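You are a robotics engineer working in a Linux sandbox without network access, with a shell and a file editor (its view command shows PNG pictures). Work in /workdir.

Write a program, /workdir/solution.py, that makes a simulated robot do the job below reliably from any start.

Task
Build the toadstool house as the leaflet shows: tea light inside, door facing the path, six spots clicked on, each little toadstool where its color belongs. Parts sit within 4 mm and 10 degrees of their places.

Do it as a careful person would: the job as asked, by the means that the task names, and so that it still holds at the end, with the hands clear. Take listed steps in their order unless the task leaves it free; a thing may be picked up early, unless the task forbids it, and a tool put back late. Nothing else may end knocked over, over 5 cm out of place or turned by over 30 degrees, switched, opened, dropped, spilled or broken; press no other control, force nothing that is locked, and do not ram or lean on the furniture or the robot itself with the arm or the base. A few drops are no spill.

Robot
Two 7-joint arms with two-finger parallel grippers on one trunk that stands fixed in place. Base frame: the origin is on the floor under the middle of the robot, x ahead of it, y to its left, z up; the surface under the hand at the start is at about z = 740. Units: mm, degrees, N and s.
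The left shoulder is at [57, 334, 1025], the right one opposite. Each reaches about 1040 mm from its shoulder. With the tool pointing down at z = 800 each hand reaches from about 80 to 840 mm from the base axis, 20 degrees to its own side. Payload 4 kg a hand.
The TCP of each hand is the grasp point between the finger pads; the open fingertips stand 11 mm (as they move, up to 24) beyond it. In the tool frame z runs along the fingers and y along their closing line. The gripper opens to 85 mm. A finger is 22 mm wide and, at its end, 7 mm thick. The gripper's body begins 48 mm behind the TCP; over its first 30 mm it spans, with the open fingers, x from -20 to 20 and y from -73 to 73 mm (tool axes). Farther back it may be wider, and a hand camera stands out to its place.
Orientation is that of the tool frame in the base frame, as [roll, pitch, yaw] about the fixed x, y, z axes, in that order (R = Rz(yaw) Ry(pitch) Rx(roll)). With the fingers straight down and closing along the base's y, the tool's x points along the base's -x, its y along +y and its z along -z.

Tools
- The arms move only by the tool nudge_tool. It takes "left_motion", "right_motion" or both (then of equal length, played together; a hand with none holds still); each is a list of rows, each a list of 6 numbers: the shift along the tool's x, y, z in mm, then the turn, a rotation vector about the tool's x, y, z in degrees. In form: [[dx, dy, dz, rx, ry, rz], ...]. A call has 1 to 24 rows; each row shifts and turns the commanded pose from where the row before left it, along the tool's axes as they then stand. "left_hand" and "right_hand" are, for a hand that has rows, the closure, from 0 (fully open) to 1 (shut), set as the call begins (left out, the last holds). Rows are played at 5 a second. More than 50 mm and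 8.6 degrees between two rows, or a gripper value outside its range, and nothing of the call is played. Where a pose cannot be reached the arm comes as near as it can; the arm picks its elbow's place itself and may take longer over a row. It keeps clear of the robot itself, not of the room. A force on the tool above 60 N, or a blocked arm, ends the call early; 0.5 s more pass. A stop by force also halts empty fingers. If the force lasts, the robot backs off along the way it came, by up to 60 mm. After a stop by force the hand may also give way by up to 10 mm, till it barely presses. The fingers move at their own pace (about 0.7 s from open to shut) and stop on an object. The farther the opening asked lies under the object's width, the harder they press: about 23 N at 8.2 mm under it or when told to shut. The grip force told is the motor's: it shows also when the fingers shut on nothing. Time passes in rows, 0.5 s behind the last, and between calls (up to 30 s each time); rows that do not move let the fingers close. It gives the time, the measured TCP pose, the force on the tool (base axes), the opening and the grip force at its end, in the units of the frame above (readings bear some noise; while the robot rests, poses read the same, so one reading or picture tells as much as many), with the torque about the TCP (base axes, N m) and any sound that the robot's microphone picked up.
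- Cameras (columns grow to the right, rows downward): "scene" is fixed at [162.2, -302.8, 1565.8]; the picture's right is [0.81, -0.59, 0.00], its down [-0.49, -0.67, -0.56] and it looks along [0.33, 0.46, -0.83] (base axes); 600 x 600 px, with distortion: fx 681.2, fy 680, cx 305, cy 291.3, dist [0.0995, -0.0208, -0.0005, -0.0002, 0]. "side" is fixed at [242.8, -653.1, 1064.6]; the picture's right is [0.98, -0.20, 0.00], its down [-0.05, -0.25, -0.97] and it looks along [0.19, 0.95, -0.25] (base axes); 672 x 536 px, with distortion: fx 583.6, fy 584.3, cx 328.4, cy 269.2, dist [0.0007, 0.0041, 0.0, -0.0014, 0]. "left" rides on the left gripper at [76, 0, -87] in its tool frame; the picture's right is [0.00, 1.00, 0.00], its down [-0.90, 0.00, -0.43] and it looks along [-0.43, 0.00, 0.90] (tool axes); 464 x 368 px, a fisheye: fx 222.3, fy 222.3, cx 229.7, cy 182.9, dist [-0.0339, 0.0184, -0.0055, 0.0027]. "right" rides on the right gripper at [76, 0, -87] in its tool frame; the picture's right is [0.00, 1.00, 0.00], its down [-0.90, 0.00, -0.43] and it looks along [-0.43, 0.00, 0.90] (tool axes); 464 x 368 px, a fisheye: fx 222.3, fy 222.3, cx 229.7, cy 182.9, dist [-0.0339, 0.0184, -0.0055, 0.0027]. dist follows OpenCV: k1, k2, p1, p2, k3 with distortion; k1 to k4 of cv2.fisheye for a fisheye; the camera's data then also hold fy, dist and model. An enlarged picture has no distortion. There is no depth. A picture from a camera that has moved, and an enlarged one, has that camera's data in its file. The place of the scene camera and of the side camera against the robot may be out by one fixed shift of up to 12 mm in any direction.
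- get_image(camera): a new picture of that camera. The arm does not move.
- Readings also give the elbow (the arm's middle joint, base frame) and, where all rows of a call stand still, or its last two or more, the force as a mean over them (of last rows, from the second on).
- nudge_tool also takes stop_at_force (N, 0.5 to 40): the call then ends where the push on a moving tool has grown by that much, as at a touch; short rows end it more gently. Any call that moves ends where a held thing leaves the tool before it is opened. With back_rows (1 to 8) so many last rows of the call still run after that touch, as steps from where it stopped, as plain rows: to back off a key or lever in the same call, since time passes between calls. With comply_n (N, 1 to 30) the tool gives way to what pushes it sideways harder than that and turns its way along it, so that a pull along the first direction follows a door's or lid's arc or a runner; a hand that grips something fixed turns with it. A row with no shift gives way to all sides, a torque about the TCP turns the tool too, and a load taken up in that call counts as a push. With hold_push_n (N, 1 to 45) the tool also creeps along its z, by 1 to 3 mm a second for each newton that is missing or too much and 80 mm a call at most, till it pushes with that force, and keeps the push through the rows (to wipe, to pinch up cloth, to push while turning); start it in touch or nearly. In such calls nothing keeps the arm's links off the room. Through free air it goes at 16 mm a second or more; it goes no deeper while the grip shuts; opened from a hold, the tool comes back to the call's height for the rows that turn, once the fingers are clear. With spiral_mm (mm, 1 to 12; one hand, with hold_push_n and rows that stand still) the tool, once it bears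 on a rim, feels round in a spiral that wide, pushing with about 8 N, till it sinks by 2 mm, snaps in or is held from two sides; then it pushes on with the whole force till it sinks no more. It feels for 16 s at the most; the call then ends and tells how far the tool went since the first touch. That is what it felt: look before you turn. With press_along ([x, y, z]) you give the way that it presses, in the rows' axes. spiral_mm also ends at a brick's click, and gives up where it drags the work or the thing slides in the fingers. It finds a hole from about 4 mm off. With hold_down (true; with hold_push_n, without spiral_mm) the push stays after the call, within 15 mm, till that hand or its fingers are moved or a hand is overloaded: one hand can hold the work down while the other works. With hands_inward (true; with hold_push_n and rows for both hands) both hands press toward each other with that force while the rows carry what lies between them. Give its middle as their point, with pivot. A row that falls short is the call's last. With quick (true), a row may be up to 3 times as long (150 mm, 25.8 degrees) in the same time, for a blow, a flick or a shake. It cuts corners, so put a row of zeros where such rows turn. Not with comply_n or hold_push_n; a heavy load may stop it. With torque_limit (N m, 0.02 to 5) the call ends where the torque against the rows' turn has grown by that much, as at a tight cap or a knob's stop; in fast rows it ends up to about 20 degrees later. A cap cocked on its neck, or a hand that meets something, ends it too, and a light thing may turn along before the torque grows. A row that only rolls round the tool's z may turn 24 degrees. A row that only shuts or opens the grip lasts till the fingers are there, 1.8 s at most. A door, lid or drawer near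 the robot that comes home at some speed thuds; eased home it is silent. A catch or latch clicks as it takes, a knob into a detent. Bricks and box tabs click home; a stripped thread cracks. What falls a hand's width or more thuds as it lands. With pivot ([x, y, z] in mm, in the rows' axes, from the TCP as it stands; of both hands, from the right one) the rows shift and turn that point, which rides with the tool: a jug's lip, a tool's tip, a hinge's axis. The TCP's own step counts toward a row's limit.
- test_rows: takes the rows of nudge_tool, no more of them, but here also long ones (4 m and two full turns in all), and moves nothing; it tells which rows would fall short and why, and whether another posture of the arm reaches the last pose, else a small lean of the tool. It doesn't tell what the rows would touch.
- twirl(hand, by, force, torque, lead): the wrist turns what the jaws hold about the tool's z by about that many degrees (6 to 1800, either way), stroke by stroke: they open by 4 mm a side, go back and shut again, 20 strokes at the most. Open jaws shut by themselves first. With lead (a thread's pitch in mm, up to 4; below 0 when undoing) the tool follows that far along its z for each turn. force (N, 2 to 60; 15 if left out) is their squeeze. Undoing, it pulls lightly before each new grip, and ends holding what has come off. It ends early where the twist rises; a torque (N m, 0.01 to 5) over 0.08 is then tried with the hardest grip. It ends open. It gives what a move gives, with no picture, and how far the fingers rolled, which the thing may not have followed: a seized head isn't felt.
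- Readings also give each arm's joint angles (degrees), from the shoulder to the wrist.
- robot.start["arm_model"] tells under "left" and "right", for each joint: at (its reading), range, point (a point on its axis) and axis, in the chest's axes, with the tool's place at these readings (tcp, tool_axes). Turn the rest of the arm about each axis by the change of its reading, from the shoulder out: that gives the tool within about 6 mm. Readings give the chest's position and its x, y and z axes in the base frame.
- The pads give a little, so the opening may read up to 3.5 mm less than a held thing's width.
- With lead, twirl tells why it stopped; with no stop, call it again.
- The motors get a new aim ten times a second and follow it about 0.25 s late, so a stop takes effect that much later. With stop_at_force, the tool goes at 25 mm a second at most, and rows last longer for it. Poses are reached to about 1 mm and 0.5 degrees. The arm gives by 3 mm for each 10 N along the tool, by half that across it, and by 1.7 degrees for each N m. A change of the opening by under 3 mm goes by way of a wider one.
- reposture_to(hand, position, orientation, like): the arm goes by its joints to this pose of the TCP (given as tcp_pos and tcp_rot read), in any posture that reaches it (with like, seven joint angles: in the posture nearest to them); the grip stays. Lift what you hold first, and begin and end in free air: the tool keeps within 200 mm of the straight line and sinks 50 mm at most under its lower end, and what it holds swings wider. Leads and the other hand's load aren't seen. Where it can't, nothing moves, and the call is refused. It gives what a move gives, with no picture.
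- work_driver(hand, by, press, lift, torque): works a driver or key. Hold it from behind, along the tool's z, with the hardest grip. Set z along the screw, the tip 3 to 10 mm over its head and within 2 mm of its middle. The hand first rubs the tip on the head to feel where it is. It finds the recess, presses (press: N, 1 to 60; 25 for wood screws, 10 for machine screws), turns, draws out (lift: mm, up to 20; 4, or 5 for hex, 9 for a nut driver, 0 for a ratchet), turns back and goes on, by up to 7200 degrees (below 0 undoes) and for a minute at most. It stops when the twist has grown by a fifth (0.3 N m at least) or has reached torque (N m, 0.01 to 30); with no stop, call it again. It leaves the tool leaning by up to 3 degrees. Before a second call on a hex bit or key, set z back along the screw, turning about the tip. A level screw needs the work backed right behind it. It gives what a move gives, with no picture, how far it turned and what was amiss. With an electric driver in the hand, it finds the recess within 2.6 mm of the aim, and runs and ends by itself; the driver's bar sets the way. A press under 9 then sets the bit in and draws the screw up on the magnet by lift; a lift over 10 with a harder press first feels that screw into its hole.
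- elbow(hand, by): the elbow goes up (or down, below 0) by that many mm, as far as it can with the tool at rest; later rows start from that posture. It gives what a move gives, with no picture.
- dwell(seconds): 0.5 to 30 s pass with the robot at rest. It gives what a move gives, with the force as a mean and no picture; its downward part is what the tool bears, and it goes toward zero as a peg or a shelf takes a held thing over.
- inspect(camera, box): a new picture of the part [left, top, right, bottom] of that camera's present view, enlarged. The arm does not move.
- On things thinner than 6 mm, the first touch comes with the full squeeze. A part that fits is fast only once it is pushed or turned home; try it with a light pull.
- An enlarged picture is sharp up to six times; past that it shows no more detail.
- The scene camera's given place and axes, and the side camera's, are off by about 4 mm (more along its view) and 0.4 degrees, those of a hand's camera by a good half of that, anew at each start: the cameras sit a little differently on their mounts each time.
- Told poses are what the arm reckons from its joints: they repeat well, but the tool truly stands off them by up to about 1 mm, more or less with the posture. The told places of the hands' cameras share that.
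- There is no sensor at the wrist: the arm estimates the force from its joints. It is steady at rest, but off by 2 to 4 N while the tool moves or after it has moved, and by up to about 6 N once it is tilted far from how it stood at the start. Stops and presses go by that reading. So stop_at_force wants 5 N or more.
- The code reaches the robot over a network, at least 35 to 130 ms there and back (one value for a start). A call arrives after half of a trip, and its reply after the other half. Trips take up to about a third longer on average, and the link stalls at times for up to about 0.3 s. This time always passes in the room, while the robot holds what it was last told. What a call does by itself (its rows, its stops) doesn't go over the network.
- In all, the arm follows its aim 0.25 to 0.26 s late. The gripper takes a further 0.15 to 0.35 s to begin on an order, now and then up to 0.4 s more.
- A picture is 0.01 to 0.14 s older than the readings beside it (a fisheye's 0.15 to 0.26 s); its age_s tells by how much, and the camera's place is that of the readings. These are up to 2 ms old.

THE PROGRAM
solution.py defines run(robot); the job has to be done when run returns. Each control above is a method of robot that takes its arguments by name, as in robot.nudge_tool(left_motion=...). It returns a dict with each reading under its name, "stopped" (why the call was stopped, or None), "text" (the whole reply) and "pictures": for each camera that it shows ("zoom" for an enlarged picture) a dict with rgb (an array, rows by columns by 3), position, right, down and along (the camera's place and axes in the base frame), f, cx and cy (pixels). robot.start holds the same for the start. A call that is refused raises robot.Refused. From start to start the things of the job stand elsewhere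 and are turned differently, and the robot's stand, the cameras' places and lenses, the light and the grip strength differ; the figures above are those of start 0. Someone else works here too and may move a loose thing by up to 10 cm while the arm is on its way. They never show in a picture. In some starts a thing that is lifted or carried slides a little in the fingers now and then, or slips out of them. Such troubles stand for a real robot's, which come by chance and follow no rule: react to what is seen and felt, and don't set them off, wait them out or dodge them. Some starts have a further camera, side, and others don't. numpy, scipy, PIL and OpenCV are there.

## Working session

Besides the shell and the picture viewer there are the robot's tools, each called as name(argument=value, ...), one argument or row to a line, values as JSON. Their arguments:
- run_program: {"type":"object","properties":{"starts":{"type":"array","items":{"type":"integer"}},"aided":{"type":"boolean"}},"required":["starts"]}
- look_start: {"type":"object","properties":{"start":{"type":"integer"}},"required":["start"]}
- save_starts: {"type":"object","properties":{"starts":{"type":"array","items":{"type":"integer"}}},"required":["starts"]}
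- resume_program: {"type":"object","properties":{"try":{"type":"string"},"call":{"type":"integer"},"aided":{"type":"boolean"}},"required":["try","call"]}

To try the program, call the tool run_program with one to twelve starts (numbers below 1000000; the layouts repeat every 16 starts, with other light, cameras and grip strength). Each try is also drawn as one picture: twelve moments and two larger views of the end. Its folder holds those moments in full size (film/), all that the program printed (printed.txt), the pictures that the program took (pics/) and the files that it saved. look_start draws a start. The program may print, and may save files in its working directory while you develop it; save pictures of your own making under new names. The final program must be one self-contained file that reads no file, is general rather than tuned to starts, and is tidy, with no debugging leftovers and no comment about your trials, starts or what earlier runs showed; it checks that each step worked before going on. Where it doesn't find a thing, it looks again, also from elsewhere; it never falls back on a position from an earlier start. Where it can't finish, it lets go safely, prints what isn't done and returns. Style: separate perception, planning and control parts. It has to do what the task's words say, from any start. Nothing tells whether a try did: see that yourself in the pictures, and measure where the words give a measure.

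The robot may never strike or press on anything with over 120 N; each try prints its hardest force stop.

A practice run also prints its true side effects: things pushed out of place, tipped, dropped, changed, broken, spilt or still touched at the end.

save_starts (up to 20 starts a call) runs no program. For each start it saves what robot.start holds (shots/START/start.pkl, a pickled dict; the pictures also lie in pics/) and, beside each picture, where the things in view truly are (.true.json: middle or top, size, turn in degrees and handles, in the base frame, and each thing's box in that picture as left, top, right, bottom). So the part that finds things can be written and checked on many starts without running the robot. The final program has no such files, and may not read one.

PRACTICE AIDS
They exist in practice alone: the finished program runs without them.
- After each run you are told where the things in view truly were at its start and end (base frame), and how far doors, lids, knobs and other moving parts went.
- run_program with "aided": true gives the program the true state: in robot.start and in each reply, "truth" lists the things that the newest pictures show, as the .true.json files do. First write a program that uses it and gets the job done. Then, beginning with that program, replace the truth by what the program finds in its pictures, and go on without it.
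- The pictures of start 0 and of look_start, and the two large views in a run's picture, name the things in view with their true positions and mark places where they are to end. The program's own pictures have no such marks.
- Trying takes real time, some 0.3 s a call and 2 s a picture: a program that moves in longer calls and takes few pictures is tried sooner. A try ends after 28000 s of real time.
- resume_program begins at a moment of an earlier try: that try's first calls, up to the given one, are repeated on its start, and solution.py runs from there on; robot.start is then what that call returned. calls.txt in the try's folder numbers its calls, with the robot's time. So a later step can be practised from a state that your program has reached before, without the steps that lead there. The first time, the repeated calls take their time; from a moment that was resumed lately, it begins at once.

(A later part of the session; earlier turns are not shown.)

```bash
cd /workdir && cat src/b_kit.py
```

```text
# =============================================================================
# The kit and the hand as solid models
# =============================================================================
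# A part's frame has its origin under its middle and z up, as it stands in the house.
# Fronts (the path, the door, the window panes) face -y.

LAWN = 12.5                     # height of the base's top
RACK_TOP = 10.0
HOUSE_AT = (0.0, 30.0)
TOADSTOOL_AT = {"orange": (-92.0, 30.0), "yellow": (92.0, 42.0), "purple": (88.0, -14.0)}
FENCE_AT = [(-50.0, -70.0), (50.0, -70.0)]
STUD_AT = [(37 * np.cos(a), 37 * np.sin(a)) for a in np.radians(np.arange(6) * 60)]
HEX = 1 / np.cos(np.pi / 6)     # corner radius of a hexagon per distance of its sides


def socket(colour, at, outer, inner, low, high):
    return lathe(colour, [(outer, low), (outer, high - 0.8), (outer - 0.8, high), (inner + 1.4, high),
                          (inner, high - 1.4), (inner, low), (0, low)], at, 24)


def base_solids():
    def outline(inset):
        corner = np.array([(120 - inset, 60 - 0.2 * inset), (114.3 - 0.85 * inset, 73.9 - 0.55 * inset),
                           (93.9 - 0.55 * inset, 94.3 - 0.85 * inset), (80 - 0.2 * inset, 100 - inset)])
        half = np.vstack([corner, corner[::-1] * [-1, 1]])
        return np.vstack([half, -half])

    kerb = [(26.8, LAWN), (26.8, 18), (25.3, 19.5), (21.2, 19.5), (19.7, 18), (19.7, LAWN)]
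    solids = [prism("brown", outline(0), 0, 10), prism("grass", outline(2), 10, LAWN),
              lathe("stone", [(r * HEX, z) for r, z in kerb], HOUSE_AT, 6)]
    solids += [lathe("stone", [(9.3, LAWN + 0.8), (0, LAWN + 0.8)], at, 12)
               for at in ((0.5, -18), (-3, -40), (3, -63), (-1, -85))]
    solids += [socket("grass", at, 10.6, 6.0, LAWN, 22.5) for at in TOADSTOOL_AT.values()]
    solids += [socket("grass", (x + dx, y), 9.2, 4.5, LAWN, 22.5) for x, y in FENCE_AT for dx in (-22, 22)]
    return solids


def rack_solids():
    solids = [block("wood", (-84.4, 84.4), (-99.4, 99.4), (0, RACK_TOP))]
    solids += [socket("wood", (x, 9.7), 9.5, 4.8, RACK_TOP, 20.2) for x in (-66, -22, 22, 66)]
    solids += [socket("wood", (x, 72.4), 10.8, 6, RACK_TOP, 20.2) for x in (-60, 0, 60)]
    solids += [socket("wood", (62.6, -70), 11.7, 6.8, RACK_TOP, 20.2)]
    return solids + [block("wood", (-82.6, 43.4), (y - 2.1, y + 2.1), (RACK_TOP, 16)) for y in (-70.3, -51.2)]


def tea_light_solids():
    return [lathe("white", [(0, 0), (19, 0), (19, 14.5), (17.5, 16), (0, 16)]),
            lathe("beige", [(3, 16), (4.3, 22), (0, 36)], sides=16, smooth=True)]


def wall_solids():
    outer, inner, slot = 32.5, 27.5, 9.0
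    far, near = outer * HEX / 2, inner * HEX / 2
    solids = []
    for side, sill in ((0, 8.8), (60, 27.8), (-60, 27.8), (120, None), (180, None), (-120, None)):
        if sill is None:
            pieces = [prism("beige", [(-far, -outer), (far, -outer), (near, -inner), (-near, -inner)], 0, 62, 1)]
        else:
            pieces = [prism("beige", [(-far, -outer), (-slot, -outer), (-slot, -inner), (-near, -inner)], 0, 62, 1),
                      prism("beige", [(slot, -outer), (far, -outer), (near, -inner), (slot, -inner)], 0, 62, 1),
                      block("beige", (-slot, slot), (-outer, -inner), (0, sill))]
        solids += [piece.moved(flat_pose(0, 0, 0, side)) for piece in pieces]
    return solids


def panel_solids(colour, height):
    solids = [block(colour, (-12.4, 12.4), (-6, -2.6), (0, height - 9.2)),
              block("beige", (-8.45, 8.45), (-2.6, 3.5), (0.4, height)),
              block("beige", (-11.4, 11.4), (3.5, 6), (0, height - 9.2))]
    if colour == "blue":
        solids += [block("pane", (x, x + 7.7), (-6.15, -6), (z, z + 7.7)) for x in (-8.7, 1) for z in (2.9, 12.6)]
    return solids


def roof_solids():
    dome = [(0, 6), (57, 6), (61, 10), (55.8, 20.6), (31.8, 34.5), (13, 38), (0, 38)]
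    solids = [lathe("beige", [(0, 0), (26.7 * HEX, 0), (26.7 * HEX, 6)], sides=6),
              lathe("red", dome, sides=40, smooth=True),
              lathe("red", [(13, 38), (13, 56), (7.8, 56), (6.6, 54.8), (6.6, 41), (0, 41)])]
    for at in STUD_AT:
        solids += [lathe("red", [(8.8, 25), (8.8, 36.6), (0, 36.6)], at, 20),
                   lathe("red", [(2.9, 36.6), (2.9, 42), (1.9, 43), (0, 43)], at, 12)]
    return solids


def spot_solids():
    return [lathe("white", [(0, 6), (3.2, 6), (3.2, 1.2), (4.4, 0), (9.5, 0), (9.5, 7.4), (6.1, 10.7), (0, 12)])]


def chimney_solids():
    return [lathe("slate", [(0, 0), (5.95, 0), (5.95, 15)]),
            lathe("slate", [(0, 15), (9.5, 15), (9.5, 36)]),
            lathe("slate", [(0, 36), (12, 36), (12, 40.5), (10.5, 42), (0, 42)])]


def toadstool_solids(colour, radius, height):
    cap = [(0, height - 13.4), (0.8 * radius, height - 13.4), (radius, height - 9.8),
           (0.69 * radius, height - 2.8), (0, height)]
    return [lathe("beige", [(0, 0), (5.5, 0), (5.5, height - 13.4)], sides=20), lathe(colour, cap, smooth=True)]


def fence_solids():
    solids = [lathe("beige", [(0, 0), (4, 0), (4, 42.5), (2.5, 44), (0, 44)], (x, 0), 16) for x in (-22, 22)]
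    solids += [block("beige", (x - 2.6, x + 2.6), (-3.1, 3.1), (13.5, 40.4)) for x in (-10.4, 0, 10.4)]
    return solids + [block("beige", (-19, 19), (-2, 2), (z - 2, z + 2)) for z in (19.6, 31.6)]


@dataclass
class Grip:
    """Where the pads take a part, in the part's frame."""
    centre: tuple
    across: np.ndarray          # the closing line
    width: float
    depth: float                # how far the fingertips best reach past the centre
    tilts: tuple = (-180, 180)  # turn of the hand about the closing line, 0 from above
    cost: float = 0.0


@dataclass(eq=False)
class Kind:
    name: str
    shape: Shape
    marks: tuple = ()           # colours that give it away
    symmetry: int = 1           # how often it repeats about z; ROUND for a turned part
    rests: tuple = ((0, 0, 0),)  # turns in which it lies still, from upright to upside down
    grips: tuple = ()
    entry: float = 0.0          # how far it slides into its place
    rights_itself: float = 0.0  # lean from which it drops back upright
    count: int = 1


ROUND = 24
FLAT_RESTS = ((0, 0, 0), (90, 0, 0), (-90, 0, 0), (0, 90, 0), (0, -90, 0))


def lying(*leans):
    return tuple((lean, 0, 0) for lean in (0, *leans))


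def panel_kind(name, colour, height, entry, count):
    top = height - 9.2
    grips = (Grip((0, 0, top - 6), Y, 12, 7),
             Grip((0, -4.3, top - 6), X, 24.8, 5, (-10, 100), 8),
             Grip((0, 4.7, top - 6), X, 22.8, 3.5, (-100, -25), 8))
    return Kind(name, Shape(panel_solids(colour, height)), (colour, "beige"), 1, FLAT_RESTS, grips, entry,
                count=count)


def toadstool_kind(colour, radius, height):
    return Kind(colour + " toadstool", Shape(toadstool_solids(colour, radius, height)), (colour,), ROUND,
                lying(74, 122, 165), (Grip((0, 0, height - 9.8), X, 2 * radius, 8),), 10)


BASE = Kind("garden base", Shape(base_solids()), ("grass",))
STONEWORK = Shape(solid for solid in BASE.shape.solids if solid.colour == "stone")
RACK = Kind("rack", Shape(rack_solids()), ("wood",))
TEA_LIGHT = Kind("tea light", Shape(tea_light_solids()), ("white",), ROUND, lying(90, 134),
                 (Grip((0, 0, 12), X, 38, 3.2),), 7, 35)
WALL = Kind("wall", Shape(wall_solids()), ("beige",), 1, ((0, 0, 0),),
            tuple(Grip(tuple(turn(Z * a) @ [0, 30, 54]), turn(Z * a) @ Y, 5, 10, (-20, 20)) for a in (0, 60, -60)), 7)
DOOR = panel_kind("door", "brown", 52, 53.2, 1)
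WINDOW = panel_kind("window", "blue", 33, 34.2, 2)
ROOF = Kind("roof", Shape(roof_solids()), ("red",), 6, ((0, 0, 0),), (Grip((0, 0, 50), Y, 26, 7, (-20, 20)),), 6)
SPOT = Kind("spot", Shape(spot_solids()), ("white",), ROUND, lying(90, 168),
            (Grip((0, 0, 4.5), X, 19, 3),), 6.4, 40, 6)
CHIMNEY = Kind("chimney", Shape(chimney_solids()), ("slate",), ROUND, lying(83, 180),
               (Grip((0, 0, 38.3), X, 24, 8),), 15)
TOADSTOOLS = {colour: toadstool_kind(colour, radius, height)
              for colour, radius, height in (("purple", 12.7, 36), ("yellow", 13.7, 40), ("orange", 15.6, 46))}
FENCE = Kind("fence", Shape(fence_solids()), ("beige",), 2, ((0, 0, 0), (90, 0, 0)),
             (Grip((0, 0, 33), Y, 6.3, 8, (-20, 20)), Grip((0, 0, 34), X, 52, 7, cost=15)), 10, count=2)
PARTS = (ROOF, WALL, TEA_LIGHT, FENCE, DOOR, *TOADSTOOLS.values(), WINDOW, CHIMNEY, SPOT)


@dataclass(eq=False)
class Step:
    """One part of the leaflet: its kind, what it goes onto and its pose on that."""
    kind: Kind
    onto: Kind
    seat: np.ndarray
    clicks: bool = False


def leaflet_steps():
    def slot(side, sill):
        return flat_pose(0, 0, 0, side) @ flat_pose(0, -30.45, sill)

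    return [Step(TEA_LIGHT, BASE, flat_pose(*HOUSE_AT, LAWN)),
            Step(WALL, BASE, flat_pose(*HOUSE_AT, LAWN)),
            Step(WINDOW, WALL, slot(60, 27.6)), Step(WINDOW, WALL, slot(-60, 27.6)), Step(DOOR, WALL, slot(0, 8.6)),
            Step(ROOF, WALL, flat_pose(0, 0, 56)),
            *[Step(SPOT, ROOF, flat_pose(*at, 36.6), clicks=True) for at in STUD_AT],
            Step(CHIMNEY, ROOF, flat_pose(0, 0, 41)),
            *[Step(kind, BASE, flat_pose(*TOADSTOOL_AT[colour], LAWN)) for colour, kind in TOADSTOOLS.items()],
            *[Step(FENCE, BASE, flat_pose(*at, LAWN)) for at in FENCE_AT]]


FULL_OPENING = 85.0
PAD_HALF = 11.0


def fingertip(opening):
    """How far the fingertips stand beyond the TCP; they swing on an arc."""
    return np.sqrt(57.5 ** 2 - (opening / 2 - 5.7) ** 2) - 33


def hand_boxes(opening, widest):
    """The hand as boxes (x, y and z ranges) while the fingers move between two openings."""
    tip, near, far = fingertip(opening), opening / 2, widest / 2
    finger = [((-11, 11), (near, far + 7), (tip - 37.5, tip)),
              ((-8.5, 8.5), (near + 7, far + 14), (tip - 37.5, tip - 6)),
              ((-15, 15), (near + 1, far + 33), (tip - 55, tip - 37.5))]
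    span = min(75, far + 49)
    return (finger + [(x, (-y[1], -y[0]), z) for x, y, z in finger]
            + [((-21, 21), (-span, span), (tip - 70, tip - 55)), ((-22, 22), (-75, 75), (-100, tip - 70)),
               ((-40, 40), (-42, 42), (-140, -76)), ((-48, 48), (-48, 48), (-340, -140)),
               ((62, 104), (-18, 18), (-125, -84)), ((-60, -36), (-18, 18), (-130, -86)),
               ((38, 88), (-48, 48), (-178, -148))])


@functools.lru_cache(64)
def hand_shape(opening):
    return Shape(block("black", *box) for box in hand_boxes(opening, opening)[:8])
```

```bash
cd /workdir && cat src/c_edges.py
```

```text
# =============================================================================
# Perception: pictures, and fitting a model to their edges
# =============================================================================

# Colours against the table's: mean and spread of log(red/green), log(blue/green), log(brightness).
TINTS = {"table": ((0, -0.01, -0.15), (0.028, 0.04, 0.4)),
         "wood": ((0.37, -0.36, -0.15), (0.06, 0.085, 0.4)),
         "grass": ((-0.24, -0.57, -0.55), (0.06, 0.11, 0.4)),
         "white": ((0.13, 0.05, 0.25), (0.04, 0.06, 0.35)),
         "stone": ((0.13, 0.04, 0.0), (0.04, 0.06, 0.3)),
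         "slate": ((0.14, 0.03, -0.55), (0.035, 0.05, 0.27)),
         "beige": ((0.17, -0.11, -0.2), (0.05, 0.09, 0.5)),
         "brown": ((0.6, -0.4, -1.2), (0.13, 0.15, 0.45)),
         "blue": ((-0.3, 0.55, -0.85), (0.2, 0.22, 0.4)),
         "pane": ((0.17, -0.55, -0.2), (0.07, 0.25, 0.4)),
         "red": ((1.1, 0, -0.55), (0.3, 0.11, 0.35)),
         "orange": ((0.66, -0.9, -0.35), (0.09, 0.3, 0.3)),
         "yellow": ((0.29, -1.3, -0.25), (0.08, 0.4, 0.3)),
         "purple": ((0.5, 0.78, -0.3), (0.12, 0.17, 0.3))}
COLOURS = sorted(TINTS)
GROUNDS = ("table", "wood", "grass")


def tints_of(rgb):
    red, green, blue = cv2.split(np.log(cv2.GaussianBlur(rgb.astype(np.float32), (0, 0), 1.0) + 4))
    return np.dstack([red - green, blue - green, (red + green + blue) / 3])


def table_tint(tints, guess, widths):
    """The commonest bright tint near a guess, and its brightness."""
    tints = tints.reshape(-1, 3)[::7]
    tints = tints[tints[:, 2] > 4.3] if np.any(tints[:, 2] > 4.3) else tints
    for width in widths:
        weights = np.exp(-0.5 * np.sum((tints[:, :2] - guess[:2]) ** 2, 1) / width ** 2)
        guess = (weights @ tints + 100 * np.asarray(guess)) / (weights.sum() + 100)
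    return guess


@dataclass
class Lens:
    """What is known of a hand's camera: its pose on the hand and how it renders the table."""
    mount: np.ndarray
    table: tuple = (-0.07, -0.19, 5.0)

    def learn_table(self, views):
        tints = np.array([tints_of(view.rgb)[::3, ::3] for view in views])
        self.table = table_tint(tints, self.table, [0.06] * 4 + [0.03] * 6)


class View:
    """One undistorted picture, the pose of the hand that took it and what is in its way."""

    def __init__(self, picture, lens, hand, screens=()):
        self.rgb, self.lens, self.hand, self.screens = picture["rgb"], lens, hand, list(screens)
        self.f, self.centre = picture["f"], np.array([picture["cx"], picture["cy"]])
        self.size = np.array(self.rgb.shape[1::-1])

    @property
    def camera(self):
        return self.hand @ self.lens.mount

    @property
    def eye(self):
        return self.camera[:3, 3]

    def tone(self):
        return cv2.GaussianBlur(np.log(self.rgb.astype(np.float32) + 25), (0, 0), 0.8)

    def evidence(self):
        """For each colour and pixel: from -1 (it is not that colour) to 1 (it is)."""
        tints = tints_of(self.rgb)
        tints -= table_tint(tints, self.lens.table, [0.025] * 4)
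        likelihood = {}
        for colour, (mean, spread) in TINTS.items():
            distance = np.sum(((tints - np.float32(mean)) / np.float32(spread)) ** 2, 2)
            likelihood[colour] = -0.5 * distance - np.float32(np.log(np.prod(spread)))
        odds = [likelihood[colour] - np.max([likelihood[g] for g in GROUNDS if g != colour], 0).clip(1)
                for colour in COLOURS]
        return np.tanh(np.array(odds) / 2).astype(np.float16)

    def shows(self, colours):
        return np.max([self.evidence[COLOURS.index(colour)] for colour in colours], 0) > 0

    def project(self, points):
        camera = self.camera
        local = (points - camera[:3, 3]) @ camera[:3, :3]
        return self.centre + self.f * local[..., :2] / np.maximum(local[..., 2:], 1.0)

    def inside(self, pixels, margin=0):
        return np.all((pixels >= margin) & (pixels <= self.size - 1 - margin), axis=-1)

    def scale(self, point):
        """Pixels per mm at that point."""
        return self.f / max((point - self.eye) @ self.camera[:3, 2], 1.0)

    def outline_mask(self, bodies, grow=0.0):
        """The pixels that these bodies (shape, frame) cover, grown by some mm."""
        mask = np.zeros(self.rgb.shape[:2], np.uint8)
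        for shape, frame in bodies:
            for solid in shape.solids:
                corners = apply(frame, solid.rings.reshape(-1, 3))
                hull = cv2.convexHull(np.round(self.project(corners)).astype(np.int32))
                cv2.fillConvexPoly(mask, hull, 1)
                if grow:
                    cv2.polylines(mask, [hull], True, 1, int(np.clip(2 * grow * self.scale(corners[0]), 1, 40)))
        return mask > 0


def hidden(eye, points, bodies, slack=0.6):
    """Which points are screened from the eye by one of the bodies (shape, frame)."""
    rays = points - eye
    lengths = np.linalg.norm(rays, axis=1)
    result = np.zeros(len(points), bool)
    for shape, frame in bodies:
        to_middle = apply(frame, shape.middle) - eye
        near = np.flatnonzero(~result & (np.linalg.norm(np.cross(rays, to_middle), axis=1) < shape.radius * lengths))
        if not len(near):
            continue
        corners = shape.triangles - apply(inverse(frame), eye)
        facing = np.sum(shape.area_vectors * corners[:, 0], 1) < 0
        corners, normals = corners[facing], shape.area_vectors[facing]
        direction = (rays[near] @ frame[:3, :3]).astype(np.float32)
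        sides = np.cross(corners, np.roll(corners, -1, 1)).astype(np.float32)
        ray, face = np.nonzero((direction @ sides[:, 0].T < 0) & (direction @ sides[:, 1].T < 0)
                               & (direction @ sides[:, 2].T < 0))
        share = np.sum(normals[face] * corners[face, 0], 1) / np.sum(normals[face] * direction[ray], 1)
        result[near[ray[(1 - share) * lengths[near[ray]] > slack]]] = True
    return result


def edge_samples(view, shape, frame, others=(), most=350):
    """Points on the model's visible edges (model frame) and their normals in the picture."""
    eye = apply(inverse(frame), view.eye)
    facing = np.einsum("nkj,nj->nk", shape.edge_normals, eye - shape.edges[:, 0]) > 0
    edges = shape.edges[(facing[:, 0] != facing[:, 1]) | (shape.sharp & facing[:, 0])]
    ends = view.project(apply(frame, edges))
    lengths = np.linalg.norm(ends[:, 1] - ends[:, 0], axis=1).clip(1e-6, 3000)
    run = np.cumsum(lengths)
    marks = np.arange(1.0, run[-1], 3.0)
    which = np.searchsorted(run, marks)
    share = 1 - (run[which] - marks) / lengths[which]
    points = edges[which, 0] + share[:, None] * (edges[which, 1] - edges[which, 0])
    kept = np.flatnonzero(view.inside(view.project(apply(frame, points)), 4))
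    kept = kept[::len(kept) // (2 * most) + 1]
    kept = kept[~hidden(view.eye, apply(frame, points[kept]), [*view.screens, (shape, frame), *others])]
    along = unit(ends[which[kept], 1] - ends[which[kept], 0])
    return points[kept], np.c_[-along[:, 1], along[:, 0]]


def edge_profiles(view, pixels, normals, reach):
    """The picture's contrast along each normal, from -reach to reach pixels."""
    if not len(pixels):
        return np.zeros((0, 2 * reach + 1))
    steps = np.arange(-reach - 1, reach + 2)
    grid = (pixels[:, None] + steps[None, :, None] * normals[:, None]).astype(np.float32)
    along = np.c_[-normals[:, 1], normals[:, 0]].astype(np.float32)[:, None]
    tone = sum(cv2.remap(view.tone, grid + k * along, None, cv2.INTER_LINEAR, borderMode=cv2.BORDER_REPLICATE)
               for k in (-1.5, 0, 1.5)) / 3
    return np.linalg.norm(tone[:, 2:] - tone[:, :-2], axis=2)


def nearest_peaks(profiles, width):
    """For each profile the offset and the strength (0 to 1) of the likeliest edge."""
    reach = profiles.shape[1] // 2
    a, b, c = profiles[:, :-2], profiles[:, 1:-1], profiles[:, 2:]
    offsets = np.arange(1 - reach, reach) + np.clip(0.5 * (a - c) / np.minimum(a - 2 * b + c, -1e-6), -1, 1)
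    strength = np.where((b >= a) & (b > c) & (b > 0.035), b / (b + 0.1), 0)
    best = np.arange(len(b)), (strength * np.exp(-0.5 * (offsets / width) ** 2)).argmax(1)
    return offsets[best], strength[best]


@dataclass
class Fit:
    frame: np.ndarray
    support: float              # share of the model's edges that the pictures bear out
    samples: int


GUESSES = np.vstack([np.zeros(6), np.random.default_rng(0).normal(size=(2500, 6))])


def fit_edges(views, shape, frame, spread, axes=None, others=()):
    """Moves a model till its edges lie on those of the pictures.

    spread holds the doubt (mm, degrees) along and about the axes, by default the room's
    axes through the model's origin.
    """
    axes = pose(at=frame[:3, 3]) if axes is None else axes
    spread, motion = np.array(spread, float), np.zeros(6)

    def moved(by):
        return axes @ small_motion(by) @ inverse(axes) @ frame

    def measure(samples, reach):
        profiles, slopes = [], []
        nudged = [moved(motion + 0.01 * step) for step in np.eye(6)]
        for view, (points, normals) in zip(views, samples):
            pixels = view.project(apply(moved(motion), points))
            profiles.append(edge_profiles(view, pixels, normals, reach))
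            slopes.append(np.stack([np.sum((view.project(apply(f, points)) - pixels) * normals, 1) / 0.01
                                    for f in nudged], 1))
        return np.vstack(profiles), np.vstack(slopes)

    def sample():
        return [edge_samples(view, shape, moved(motion), others) for view in views]

    profiles, slopes = measure(sample(), 45)
    if len(profiles) < 12:
        return Fit(frame, 0.0, len(profiles))
    thinned = slice(None, None, len(profiles) // 400 + 1)
    strength = ndimage.gaussian_filter1d(profiles[thinned] / (profiles[thinned] + 0.15), 1.2, axis=1)
    for narrowing in (1.0, 0.3):
        guesses = motion + GUESSES * spread * narrowing
        columns = np.clip(np.round(guesses @ slopes[thinned].T).astype(int) + 45, 0, 90)
        merit = strength[np.arange(len(strength)), columns].mean(1) - 0.003 * np.sum((guesses / spread) ** 2, 1)
        motion = guesses[merit.argmax()]
    for widths in ((3.0, 2.0), (1.6, 1.3, 1.1, 1.1)):
        samples = sample()
        for width in widths:
            profiles, slopes = measure(samples, 9)
            offsets, strength = nearest_peaks(profiles, width)
            weights = strength / (1 + (offsets / width) ** 2) ** 2 / 6
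            motion = motion + np.linalg.solve(slopes.T @ (slopes * weights[:, None]) + np.diag(spread ** -2.0),
                                              slopes.T @ (weights * offsets) - motion / spread ** 2)
    borne = np.minimum(strength / 0.5, 1) * (np.abs(offsets) < 1.6)
    return Fit(moved(motion), borne.sum() / max(len(borne), 1), len(borne))


def calibrate(lens, views, shape, frame):
    """Corrects the camera's pose on the hand so that views of one thing from all sides agree.

    Returns the thing's pose and by how many mm the views still disagree.
    """
    told, first = lens.mount, frame
    marks = np.array([(x, y, shape.middle[2]) for x in (-80, 0, 80) for y in (-80, 0, 80)])
    prior = np.array([2, 2, 4, 0.2, 0.2, 0.2, 9, 9, 1.5, 0.03, 0.03, 5])

    def poses(by):
        return told @ small_motion(by[:6]), first @ small_motion(by[6:])

    def errors(by):
        mount, place = poses(by)
        misses = [apply(inverse(view.hand @ mount) @ place, marks) - seen for view, seen in zip(views, sightings)]
        return np.r_[np.ravel(misses) / 0.7, by / prior]

    def fitted(view, along):
        axes = pose(view.camera[:3, :3], frame[:3, 3])
        return fit_edges([view], shape, shifted(frame, along * axes[:3, 2]), (doubt, doubt, doubt, 0.25, 0.25, 0.7), axes)

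    solution = np.zeros(12)
    for doubt, depths in ((2.5, (-8, -4, 0, 4, 8)), (1.5, (-3, 0, 3)), (0.8, (0,))):
        fits = [max((fitted(view, depth) for depth in depths), key=lambda fit: fit.support) for view in views]
        sightings = [apply(inverse(view.camera) @ fit.frame, marks) for view, fit in zip(views, fits)]
        solution = optimize.least_squares(errors, solution, loss="soft_l1").x
        lens.mount, frame = poses(solution)
    return frame, 0.7 * np.sqrt(np.mean(errors(solution)[:-12] ** 2))
```

```bash
cd /workdir && cat src/d_search.py
```

```text
# =============================================================================
# Perception: finding the things and keeping track of them
# =============================================================================

FIELD = np.array([[200, -460], [940, 680]])     # the corners of what is searched and mapped
MAP_STEP = 2.0
FOUND = 0.55                                    # quality from which a sighting counts


@dataclass(eq=False)
class Thing:
    kind: Kind
    frame: np.ndarray
    rest: int = 0               # how it lies, as an index into kind.rests
    quality: float = 1.0
    on: "Thing" = None          # what it has been built onto

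    @property
    def body(self):
        return self.kind.shape, self.frame

    @property
    def middle(self):
        return apply(self.frame, self.kind.shape.middle)


def resting_pose(kind, rest, xy, floor, yaw):
    """The pose of a part that lies so, with its middle over xy."""
    tilted = pose(turn(kind.rests[rest]))
    middle = apply(tilted, kind.shape.middle)
    return flat_pose(*xy, floor, yaw) @ shifted(tilted, [-middle[0], -middle[1], -kind.shape.lowest(tilted)])


def distinct_yaws(kind, rest):
    lean, step = kind.rests[rest], 15 if kind.shape.radius < 100 else 5
    if not any(lean) or kind.symmetry == ROUND and lean[0] > 150:
        return np.arange(0, 360 / kind.symmetry, step)
    return np.arange(0, 360, step)


def field_grid(step, height):
    xs, ys = np.arange(*FIELD[:, 0], step), np.arange(*FIELD[:, 1], step)
    return np.stack(np.broadcast_arrays(xs[:, None], ys[None, :], float(height)), -1)


def mosaic(view, layer, grid):
    """A layer of the picture read out at the grid's points; 0 where the picture ends."""
    return cv2.remap(layer.astype(np.float32), view.project(grid).astype(np.float32), None, cv2.INTER_NEAREST)


def colour_match(view, shape, frame, shifts, others):
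    """For each shift the model's area that has its colour less what hasn't; and its area in view.

    Upright faces take on the colour of the ground, so they count for less.
    """
    points, areas, colours = shape.patches
    points, areas = apply(frame, points), areas @ frame[:3, :3].T
    areas = np.sum(areas * unit(view.eye - points), 1) * (0.25 + 0.75 * unit(areas)[:, 2].clip(0))
    seen = (areas > 0) & view.inside(view.project(points))
    seen[seen] = ~hidden(view.eye, points[seen], [*view.screens, (shape, frame), *others], 0.05)
    pixels = np.clip(np.round(view.project(points[seen] + shifts[:, None])), 0, view.size - 1).astype(int)
    evidence = view.evidence[np.searchsorted(COLOURS, colours[seen]), pixels[..., 1], pixels[..., 0]]
    return evidence @ areas[seen], areas[seen].sum()


def quality_of(views, shape, fit, others):
    """From 0 to 1: the colours match, the edges are there and, in some view, nothing else adjoins."""
    matched = area = alone = 0
    body = [(shape, fit.frame)]
    for view in views:
        match, seen = colour_match(view, shape, fit.frame, np.zeros((1, 3)), others)
        matched, area = matched + match[0], area + seen
        ring = view.outline_mask(body, 5) & ~view.outline_mask(body, 2) & ~view.outline_mask(view.screens, 1)
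        whole = view.inside(view.project(apply(fit.frame, shape.corners))).mean()
        if ring.any() and (whole > 0.9 or shape.radius > 60):
            known = view.outline_mask([other for other in others if other[0].radius < 100], 1.5)
            alone = max(alone, np.mean((view.shows(GROUNDS) | known)[ring]))
    colour = (1 + matched / max(area, 1)) / 2
    return colour * np.sqrt(fit.support) * np.interp(alone, (0.5, 0.95), (0.55, 1)) * min(fit.samples / 30, 1)


class World:
    """What is known of the table and the things on it."""

    def __init__(self, table_height):
        self.table = table_height
        self.things = []
        self.clutter = np.zeros(field_grid(MAP_STEP, 0).shape[:2])      # heights of what is not of the kit

    def of(self, kind):
        return [thing for thing in self.things if thing.kind is kind]

    def loose(self, kind):
        return [thing for thing in self.of(kind) if thing.on is None]

    def bodies(self, near=None, reach=130, without=None):
        return [thing.body for thing in self.things if thing is not without and (
            near is None or np.linalg.norm(thing.middle[:2] - near[:2]) < reach + thing.kind.shape.radius)]

    def move(self, thing, frame):
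        """Corrects a thing's pose; what is built onto it goes along."""
        change = frame @ inverse(thing.frame)
        for other in self.things:
            if other.on is thing:
                self.move(other, change @ other.frame)
        thing.frame = frame

    def floor(self, xy):
        """The height of what a loose part would lie on at these places."""
        heights = np.full(np.shape(xy)[:-1], float(self.table))
        for kind, top in ((RACK, RACK_TOP), (BASE, LAWN)):
            for thing in self.of(kind):
                local = (xy - thing.frame[:2, 3]) @ thing.frame[:2, :2]
                heights[np.all(np.abs(local) < kind.shape.corners.max(0)[:2], axis=-1)] = thing.frame[2, 3] + top
        return heights

    def identify(self, views, kind, xy, reach, without=None):
        """The likeliest pose of such a thing with its middle within reach of xy."""
        centre = np.array([*xy, self.table + kind.shape.middle[2]])
        views = [view for view in views if view.inside(view.project(centre), -0.3 * kind.shape.radius)]
        views = sorted(views, key=lambda view: np.abs(view.project(centre) - view.size / 2).max())[:4]
        if not views:
            return Thing(kind, pose(at=centre), quality=0)
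        others = self.bodies(centre, 80, without)
        steps = np.linspace(-reach, reach, 13)
        shifts = np.array([(dx, dy, 0) for dx in steps for dy in steps])
        floors = self.floor(xy + shifts[:, :2])
        guesses = []
        for floor, rest in itertools.product(set(floors), range(len(kind.rests))):
            allowed = shifts[floors == floor]
            frames = [resting_pose(kind, rest, xy, floor, yaw) for yaw in distinct_yaws(kind, rest)]
            scores = np.array([sum(colour_match(view, kind.shape, frame, allowed, others)[0] for view in views)
                               for frame in frames])
            best = scores.max(1)
            peaks = np.flatnonzero((best >= np.roll(best, 1)) & (best >= np.roll(best, -1)) | (len(best) < 6))
            guesses += [(best[k], Thing(kind, shifted(frames[k], allowed[scores[k].argmax()]), rest))
                        for k in peaks[np.argsort(-best[peaks])][:max(3, 6 // len(kind.rests))]]
        least = max(0.55 * max(score for score, _ in guesses), 0.02 * kind.shape.radius ** 2)
        sightings = [self.refined(views, thing, (0.6 + reach / 12, min(6, 300 / kind.shape.radius)), others)
                     for score, thing in guesses if score > least]
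        sightings = sorted(sightings, key=lambda thing: -thing.quality)[:3]
        sightings = [self.refined(views, thing, (1, 2), others) for thing in sightings]
        return max(sightings, key=lambda thing: thing.quality * (0.93 if thing.rest else 1),
                   default=Thing(kind, pose(at=centre), quality=0))

    @staticmethod
    def refined(views, thing, doubt, others):
        """A resting thing fitted to the edges, given the doubt of its place and its yaw."""
        fit = fit_edges(views, thing.kind.shape, thing.frame, (doubt[0], doubt[0], 0.3, 0.05, 0.05, doubt[1]),
                        pose(at=thing.middle), others)
        return Thing(thing.kind, fit.frame, thing.rest, quality_of(views, thing.kind.shape, fit, others))

    def map_clutter(self, views):
        """Carves away the space through which a picture shows bare table or a known thing."""
        in_sight = [~view.outline_mask(view.screens) for view in views]
        clear = [ndimage.binary_opening(view.shows(["table"])) | view.outline_mask(self.bodies(), 3.5)
                 for view in views]
        ground = field_grid(MAP_STEP, self.table)
        xs = ground[:, 0, 0]
        bare = sum(mosaic(view, a & b, ground) for view, a, b in zip(views, in_sight, clear)) > 0
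        edge = xs[np.argmax(bare.mean(1) > 0.25)] + 4
        heights = np.zeros(bare.shape)
        for level in (4, 19, 34, 49):
            carved = np.zeros(bare.shape, bool)
            for view, a, b in zip(views, in_sight, clear):
                height = view.eye[2] - self.table
                past_edge = view.eye[0] + (xs - view.eye[0]) * height / (height - level) < edge
                carved |= mosaic(view, a & b, ground + Z * level) > 0
                carved |= (mosaic(view, a, ground + Z * level) > 0) & past_edge[:, None]
            heights[ndimage.binary_opening(~carved, np.ones((2, 2)))] = level + 9
        behind = np.zeros(bare.shape[1])
        for row, tall, x in zip(heights, ndimage.binary_closing(heights > 50, np.ones((7, 7))), xs):
            behind = (behind + MAP_STEP) * tall * (x > 680)         # the leaflet rises away from the robot
            row[tall] = 58 + np.minimum(1.8 * behind[tall], 280)
        unseen = sum(mosaic(view, a, ground) for view, a in zip(views, in_sight)) == 0
        heights[unseen] = np.maximum(heights[unseen], 220)
        heights[xs < edge] = -1
        self.clutter = heights

    def seeds(self, views, kind, count):
        """Places where the pictures show the kind's colours and nothing else accounts for them."""
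        size = min(np.ptp(kind.shape.corners, axis=0)[:2].max(), 160) / MAP_STEP
        grid = field_grid(MAP_STEP, 0.7 * kind.shape.corners[:, 2].max())
        grid[..., 2] += self.floor(grid[..., :2])
        parts = [(STONEWORK, thing.frame) if thing.kind is BASE else thing.body
                 for thing in self.things if thing.kind is not RACK]
        votes = seen = 0
        for view in views:
            in_sight = ~view.outline_mask(view.screens)
            votes = votes + mosaic(view, view.shows(kind.marks) & in_sight & ~view.outline_mask(parts, 1.5), grid)
            seen = seen + mosaic(view, in_sight, grid)
        votes = votes / np.maximum(seen, 1)
        response = ndimage.gaussian_filter(votes, 0.3 * size) - ndimage.gaussian_filter(votes, 0.6 * size)
        peaks = (response == ndimage.maximum_filter(response, int(size))) & (response > 0.02)
        if kind in PARTS:
            core = ndimage.distance_transform_edt(self.clutter != 0) * MAP_STEP > 62
            peaks &= (self.clutter >= 0) & (ndimage.distance_transform_edt(~core) * MAP_STEP > 64)
        return grid[peaks][np.argsort(-response[peaks])[:count], :2]

    def search(self, views, kind):
        """Adds the things of this kind that are still missing, as far as the pictures show them."""
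        missing = kind.count - len(self.of(kind))
        if missing < 1:
            return
        reach = 6 + 0.2 * kind.shape.radius
        sightings = [self.identify(views, kind, xy, reach) for xy in self.seeds(views, kind, 2 * missing + (10 if kind in PARTS else 2))]
        print(kind.name[:6], len(sightings), ['%.2f r%d %d,%d'%(t.quality, t.rest, *t.middle[:2]) for t in sorted(sightings, key=lambda thing: -thing.quality)[:missing+2]]) #DEV
        for thing in sorted(sightings, key=lambda thing: -thing.quality):
            apart = all(np.linalg.norm(thing.middle - other.middle) > 14 for other in self.things)
            if thing.quality > FOUND and apart and len(self.of(kind)) < kind.count:
                self.things.append(thing)
```

```bash
cd /workdir && cat src/e_plan.py
```

```text
# =============================================================================
# Planning: reach, room, grasps and paths
# =============================================================================

UPPER_ARM, FOREARM, WRIST_TO_TCP = 421.0, 314.0, 309.5
DOWN = np.diag([1.0, -1.0, -1.0])       # fingers down, the camera on the far side
CRUISE = 70.0                           # least height over the table on longer ways


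def orientation(heading, lean=(0, 0)):
    """The hand with its camera side toward the heading, then leant by a level rotation vector."""
    return turn((*lean, 0)) @ turn(Z * heading) @ DOWN


def heading_and_lean(frame):
    lean = turn_vector(turn_onto(-Z, frame[:3, 2]))
    return yaw_of(turn(-lean) @ frame[:3, :3]), lean[:2]


def posture(shoulder, hands):
    """With the elbow up: the distance from shoulder to wrist, the wrist's bend and its roll."""
    along, camera_side = hands[..., :3, 2], hands[..., :3, 0]
    to_wrist = hands[..., :3, 3] - WRIST_TO_TCP * along - shoulder
    distance = np.linalg.norm(to_wrist, axis=-1, keepdims=True)
    line = to_wrist / distance
    ahead = (UPPER_ARM ** 2 - FOREARM ** 2 + distance ** 2) / (2 * distance)
    elbow = ahead * line + np.sqrt((UPPER_ARM ** 2 - ahead ** 2).clip(0)) * unit(Z - line * line[..., 2:])
    forearm = unit(to_wrist - elbow)
    outer = unit(forearm - along * np.sum(forearm * along, -1, keepdims=True))
    side = np.where(np.sum(outer * np.cross(along, np.cross(line, Z)), -1) > 0, -1, 1)
    outer = outer * side[..., None]
    roll = np.arctan2(-np.sum(np.cross(outer, camera_side) * along, -1), np.sum(outer * camera_side, -1))
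    return distance[..., 0], side * angle_between(forearm, along), np.degrees(roll)


def reach_cost(shoulder, hands):
    """How awkward these poses are for an arm; infinite where it cannot take them."""
    distance, bend, roll = posture(shoulder, hands)
    wrist = hands[..., :3, 3] - WRIST_TO_TCP * hands[..., :3, 2]
    cost = (0.2 * (distance - 660).clip(0) + 0.1 * (380 - distance).clip(0) + 0.25 * (22 - bend).clip(0)
            + 0.02 * np.abs(roll) + 0.2 * (np.abs(roll) - 115).clip(0)
            + 0.03 * (-np.sign(shoulder[1]) * wrist[..., 1]).clip(0))
    able = (distance < 724) & (distance > 230) & (np.abs(bend) < 108) & (np.abs(roll) < 160) & (wrist[..., 0] > 170)
    return np.where(able, cost, np.inf)


def straight_path(shoulder, start, goal, mm=40.0, degrees=8.0):
    """Poses along a straight line; the hand turns the way that keeps its roll in range."""
    def unwound(hand):
        heading, lean = heading_and_lean(hand)
        outward = hand[:3, 3] - WRIST_TO_TCP * hand[:3, 2] - shoulder
        expected = np.degrees(np.arctan2(outward[1], outward[0])) + posture(shoulder, hand)[2]
        return np.r_[hand[:3, 3], expected + wrap(heading - expected), lean]

    first, last = unwound(start), unwound(goal)
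    if np.linalg.norm(turn_vector(inverse(start) @ goal)) < 15:
        last[3] = first[3] + wrap(last[3] - first[3])
    change = last - first
    turning = np.hypot(change[3], np.linalg.norm(change[4:]))
    steps = int(max(np.linalg.norm(change[:3]) / mm, turning / degrees)) + 1
    return [pose(orientation(v[3], v[4:]), v[:3]) for v in np.linspace(first, last, steps + 1)]


@functools.lru_cache(128)
def hand_points(opening, widest):
    """Points that cover the hand, and how much room each wants under it."""
    points, room = [], []
    for box in hand_boxes(opening, widest):
        pad = box[2][1] > fingertip(opening) - 10
        spacing = 3 if pad else 6 if box[2][1] > -70 else 12
        axes = [np.linspace(low, high, int((high - low) / spacing) + 2) for low, high in box]
        grid = np.stack(np.meshgrid(*axes, indexing="ij"), -1)
        shell = np.ones(grid.shape[:3], bool)
        shell[1:-1, 1:-1, 1:-1] = False
        points.append(grid[shell])
        room.append(np.full(shell.sum(), 1.1 if pad else 4.0))
    return np.vstack(points), np.concatenate(room)


class Obstacles:
    """The height of everything on the table, mm by mm, grown sideways by three margins."""
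    MARGINS = (1, 3, 8)

    def __init__(self, world, without=None):
        self.table = world.table
        heights = np.kron(world.clutter + world.table, np.ones((int(MAP_STEP),) * 2)).astype(np.float32)
        self.limit = np.array(heights.shape) - 1
        for shape, frame in world.bodies(without=without):
            points = apply(frame, shape.skin).astype(np.float32)
            np.maximum.at(heights, self.cells(points), points[:, 2])
        self.layers = {margin: cv2.dilate(heights, cv2.getStructuringElement(cv2.MORPH_ELLIPSE, (2 * margin + 1,) * 2))
                       for margin in self.MARGINS}

    def cells(self, points):
        cells = np.clip((points[..., :2] - FIELD[0] + 0.5).astype(int), 0, self.limit)
        return cells[..., 0], cells[..., 1]

    def lift_needed(self, hands, points, room, margin):
        """By how much each pose must rise for the points (hand frame) to have their room."""
        placed = points @ np.swapaxes(hands[..., :3, :3], -1, -2) + hands[..., None, :3, 3]
        return np.max(self.layers[margin][self.cells(placed)] + room - placed[..., 2], axis=-1)

    def free_places(self, radius):
        """Places on the bare table, 20 mm apart, and the room around each."""
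        room = ndimage.distance_transform_edt(np.pad(np.abs(self.layers[1][::4, ::4] - self.table) < 0.5, 1))
        room = 4 * room[1:-1:5, 1:-1:5]
        cells = np.argwhere(room > radius)
        return FIELD[0] + 20.0 * cells, room[tuple(cells.T)]

    def path(self, shoulder, start, goal, points):
        """A way over the obstacles for the hand and its load (points in the hand's frame)."""
        hands = np.array(straight_path(shoulder, start, goal, 12, 4))
        lifts = self.lift_needed(hands, points, 12, 8).clip(0)
        lowest = (points @ hands[:, 2, :3].T).min(0) + hands[:, 2, 3]
        from_ends = np.minimum(*[np.linalg.norm(hands[:, :2, 3] - end[:2, 3], axis=1) for end in (start, goal)])
        lifts = np.maximum(lifts, (self.table + CRUISE - lowest) * (from_ends > 20))
        heights = hands[:, 2, 3] + ndimage.maximum_filter1d(lifts, 5)
        hands[:, 2, 3] = np.minimum(np.maximum.accumulate(heights), np.maximum.accumulate(heights[::-1])[::-1])
        return [start, hands[0], *hands, hands[-1], goal]


@dataclass
class Grasp:
    hand: np.ndarray            # the hand's pose in the part's frame
    centre: np.ndarray          # the point between the pads, in the part's frame
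    width: float
    cost: float = 0.0


@functools.lru_cache(None)
def grasps_of(kind):
    result = []
    tilts = [0, *[sign * tilt for tilt in (10, 20, *range(30, 181, 15)) for sign in (1, -1)]]
    for grip, tilt, flip in itertools.product(kind.grips, tilts, (1,) if kind.symmetry % 2 == 0 else (1, -1)):
        if not grip.tilts[0] <= tilt <= grip.tilts[1]:
            continue
        rotation = turn(grip.across * tilt) @ np.c_[np.cross(flip * grip.across, -Z), flip * grip.across, -Z]
        for aside, share in itertools.product((0, 5, -5), (1, 0.75, 0.5, 0.3)):
            tcp = grip.centre - rotation @ (aside, 0, fingertip(grip.width) - share * grip.depth)
            cost = grip.cost + 1.2 * abs(aside) + 30 * (1 - share) ** 2 + 8 * (1 - share)
            result.append(Grasp(pose(rotation, tcp), np.array(grip.centre), grip.width, cost))
    return result


def equivalents(kind, frame):
    """The poses in which a part looks the same as in this one."""
    return np.array([frame @ flat_pose(0, 0, 0, 360 * k / kind.symmetry) for k in range(kind.symmetry)])


@dataclass
class Transfer:
    """One arm takes a part from one pose to another with one grasp."""
    arm: object
    grasp: Grasp
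    start: np.ndarray           # the part's poses, turned to suit the grasp
    goal: np.ndarray
    opening: float              # of the fingers, on the way down and on letting go
    release: float
    cost: float


TAKING = ((16, 8, 0), (16, 3, 3), (9, 3, 8), (8, 1, 22), (5, 1, 35))     # extra opening, margin, cost
LEAVING = ((6, 8, 0), (6, 3, 3), (5, 1, 14))
HOVER = 60.0


def pose_costs(arm, hands, per_degree):
    """What speaks against an arm's gripping in these poses, whatever stands around."""
    tilt = angle_between(hands[:, :3, 2], -Z)
    raised = hands.copy()
    raised[:, 2, 3] += HOVER + 20
    cost = per_degree * tilt + 0.004 * tilt ** 2 + np.maximum(reach_cost(arm.shoulder, hands),
                                                              reach_cost(arm.shoulder, raised))
    for refused in arm.refused:
        cost[(np.linalg.norm(hands[:, :3, 3] - refused[:3, 3], axis=1) < 40)
             & (np.einsum("nij,ij->n", hands[:, :3, :3], refused[:3, :3]) > 2.9)] = np.inf
    return np.where((tilt < 68) & (np.abs(hands[:, 2, 1]) < 0.2), cost, np.inf)


def room_costs(obstacles, hands, wanted, width, choices):
    """For each wanted pose the cost of the best opening that has room there, and that opening."""
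    costs, openings = np.full(len(hands), np.inf), np.zeros(len(hands))
    for extra, margin, cost in choices[::-1]:
        free = np.zeros(len(hands), bool)
        free[wanted] = obstacles.lift_needed(hands[wanted], *hand_points(width, width + extra), margin) <= 0
        costs[free], openings[free], wanted = cost, width + extra, free
    return costs, openings


def plan_transfer(arms, obstacles, kind, frame, goals, limit=170.0):
    """The cheapest way to take a part from its pose to one of the goals, or None."""
    starts = equivalents(kind, frame)
    options, by_rotation = [], {}
    for arm, grasp in itertools.product(arms, grasps_of(kind)):
        key = arm, grasp.hand[:3, :3].tobytes()
        if key not in by_rotation:
            picks = starts @ grasp.hand
            swing = np.degrees(np.arccos(((np.einsum("nij,ij->n", picks[:, :3, :3], arm.hand[:3, :3]) - 1) / 2).clip(-1, 1)))
            by_rotation[key] = (pose_costs(arm, picks, 0.15) + 0.02 * swing + (5 if arm.parked else 0),
                                pose_costs(arm, goals @ grasp.hand, 0.3))
        taking, leaving = by_rotation[key]
        options.append((grasp.cost + taking.min() + leaving.min(), arm, grasp, taking, leaving))
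    best = None
    for bound, arm, grasp, taking, leaving in sorted(options, key=lambda option: option[0]):
        if bound >= limit:
            break
        room, releases = room_costs(obstacles, goals @ grasp.hand, leaving - leaving.min() < limit - bound,
                                    grasp.width, LEAVING)
        leaving = leaving + room
        room, openings = room_costs(obstacles, starts @ grasp.hand, grasp.cost + taking + leaving.min() < limit,
                                    grasp.width, TAKING)
        swing = angle_between((starts @ grasp.hand)[:, None, :3, 0], (goals @ grasp.hand)[None, :, :3, 0])
        total = grasp.cost + (taking + room)[:, None] + leaving + 0.02 * swing
        i, j = np.unravel_index(total.argmin(), total.shape)
        if total[i, j] < limit:
            best = Transfer(arm, grasp, starts[i], goals[j], openings[i], releases[j], total[i, j])
            limit = best.cost - 2
    return best


def plan_set_down(arms, obstacles, thing, rest, toward, apart=0.0):
    """A transfer to a free place on the table, where the part will lie so and be handy for the goal."""
    kind = thing.kind
    places, room = obstacles.free_places(kind.shape.radius + 16)
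    taker, placer = [min(arms, key=lambda arm: np.linalg.norm(arm.shoulder[:2] - at[:2])) for at in (thing.middle, toward)]
    away = np.linalg.norm(places - thing.middle[:2], axis=1)
    merit = np.minimum(room, 80) - 0.04 * away - 1000 * (away < apart)
    for arm in (taker, placer):
        distance = np.linalg.norm(places - arm.shoulder[:2], axis=1)
        merit -= 0.3 * (distance - 600).clip(0) + 0.2 * (420 - distance).clip(0)
    plans = []
    for _ in range(min(4, len(places))):
        place = places[merit.argmax()]
        merit[np.linalg.norm(places - place, axis=1) < 70] -= 1000
        goals = np.array([resting_pose(kind, rest, place, obstacles.table, yaw) for yaw in range(0, 360, 15)])
        plans.append(plan_transfer(arms, obstacles, kind, thing.frame, goals))
        if plans[-1] and plans[-1].cost < 60:
            break
    return min(filter(None, plans), key=lambda plan: plan.cost, default=None)


def viewpoint(arm, point, distance, headings, leans=(0, 10, 20, 30, 40), sideways=0, off_axis=15):
    """A pose in reach from which the hand's camera looks down on a point, or None."""
    outward = unit(np.r_[point[:2] - arm.shoulder[:2], 0])
    sight = distance * np.array([-np.sin(np.radians(off_axis)), 0, np.cos(np.radians(off_axis))])
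    hands, costs = [], []
    for lean, (k, heading) in itertools.product(leans, enumerate(headings)):
        rotation = orientation(heading, (lean * np.cross(outward, Z) + sideways * outward)[:2])
        hands.append(pose(rotation, point - rotation @ (arm.lens.mount[:3, 3] + sight)))
        costs.append(reach_cost(arm.shoulder, hands[-1]) + 1.5 * lean + 3 * k)
    return hands[np.argmin(costs)] if np.isfinite(min(costs)) else None
```

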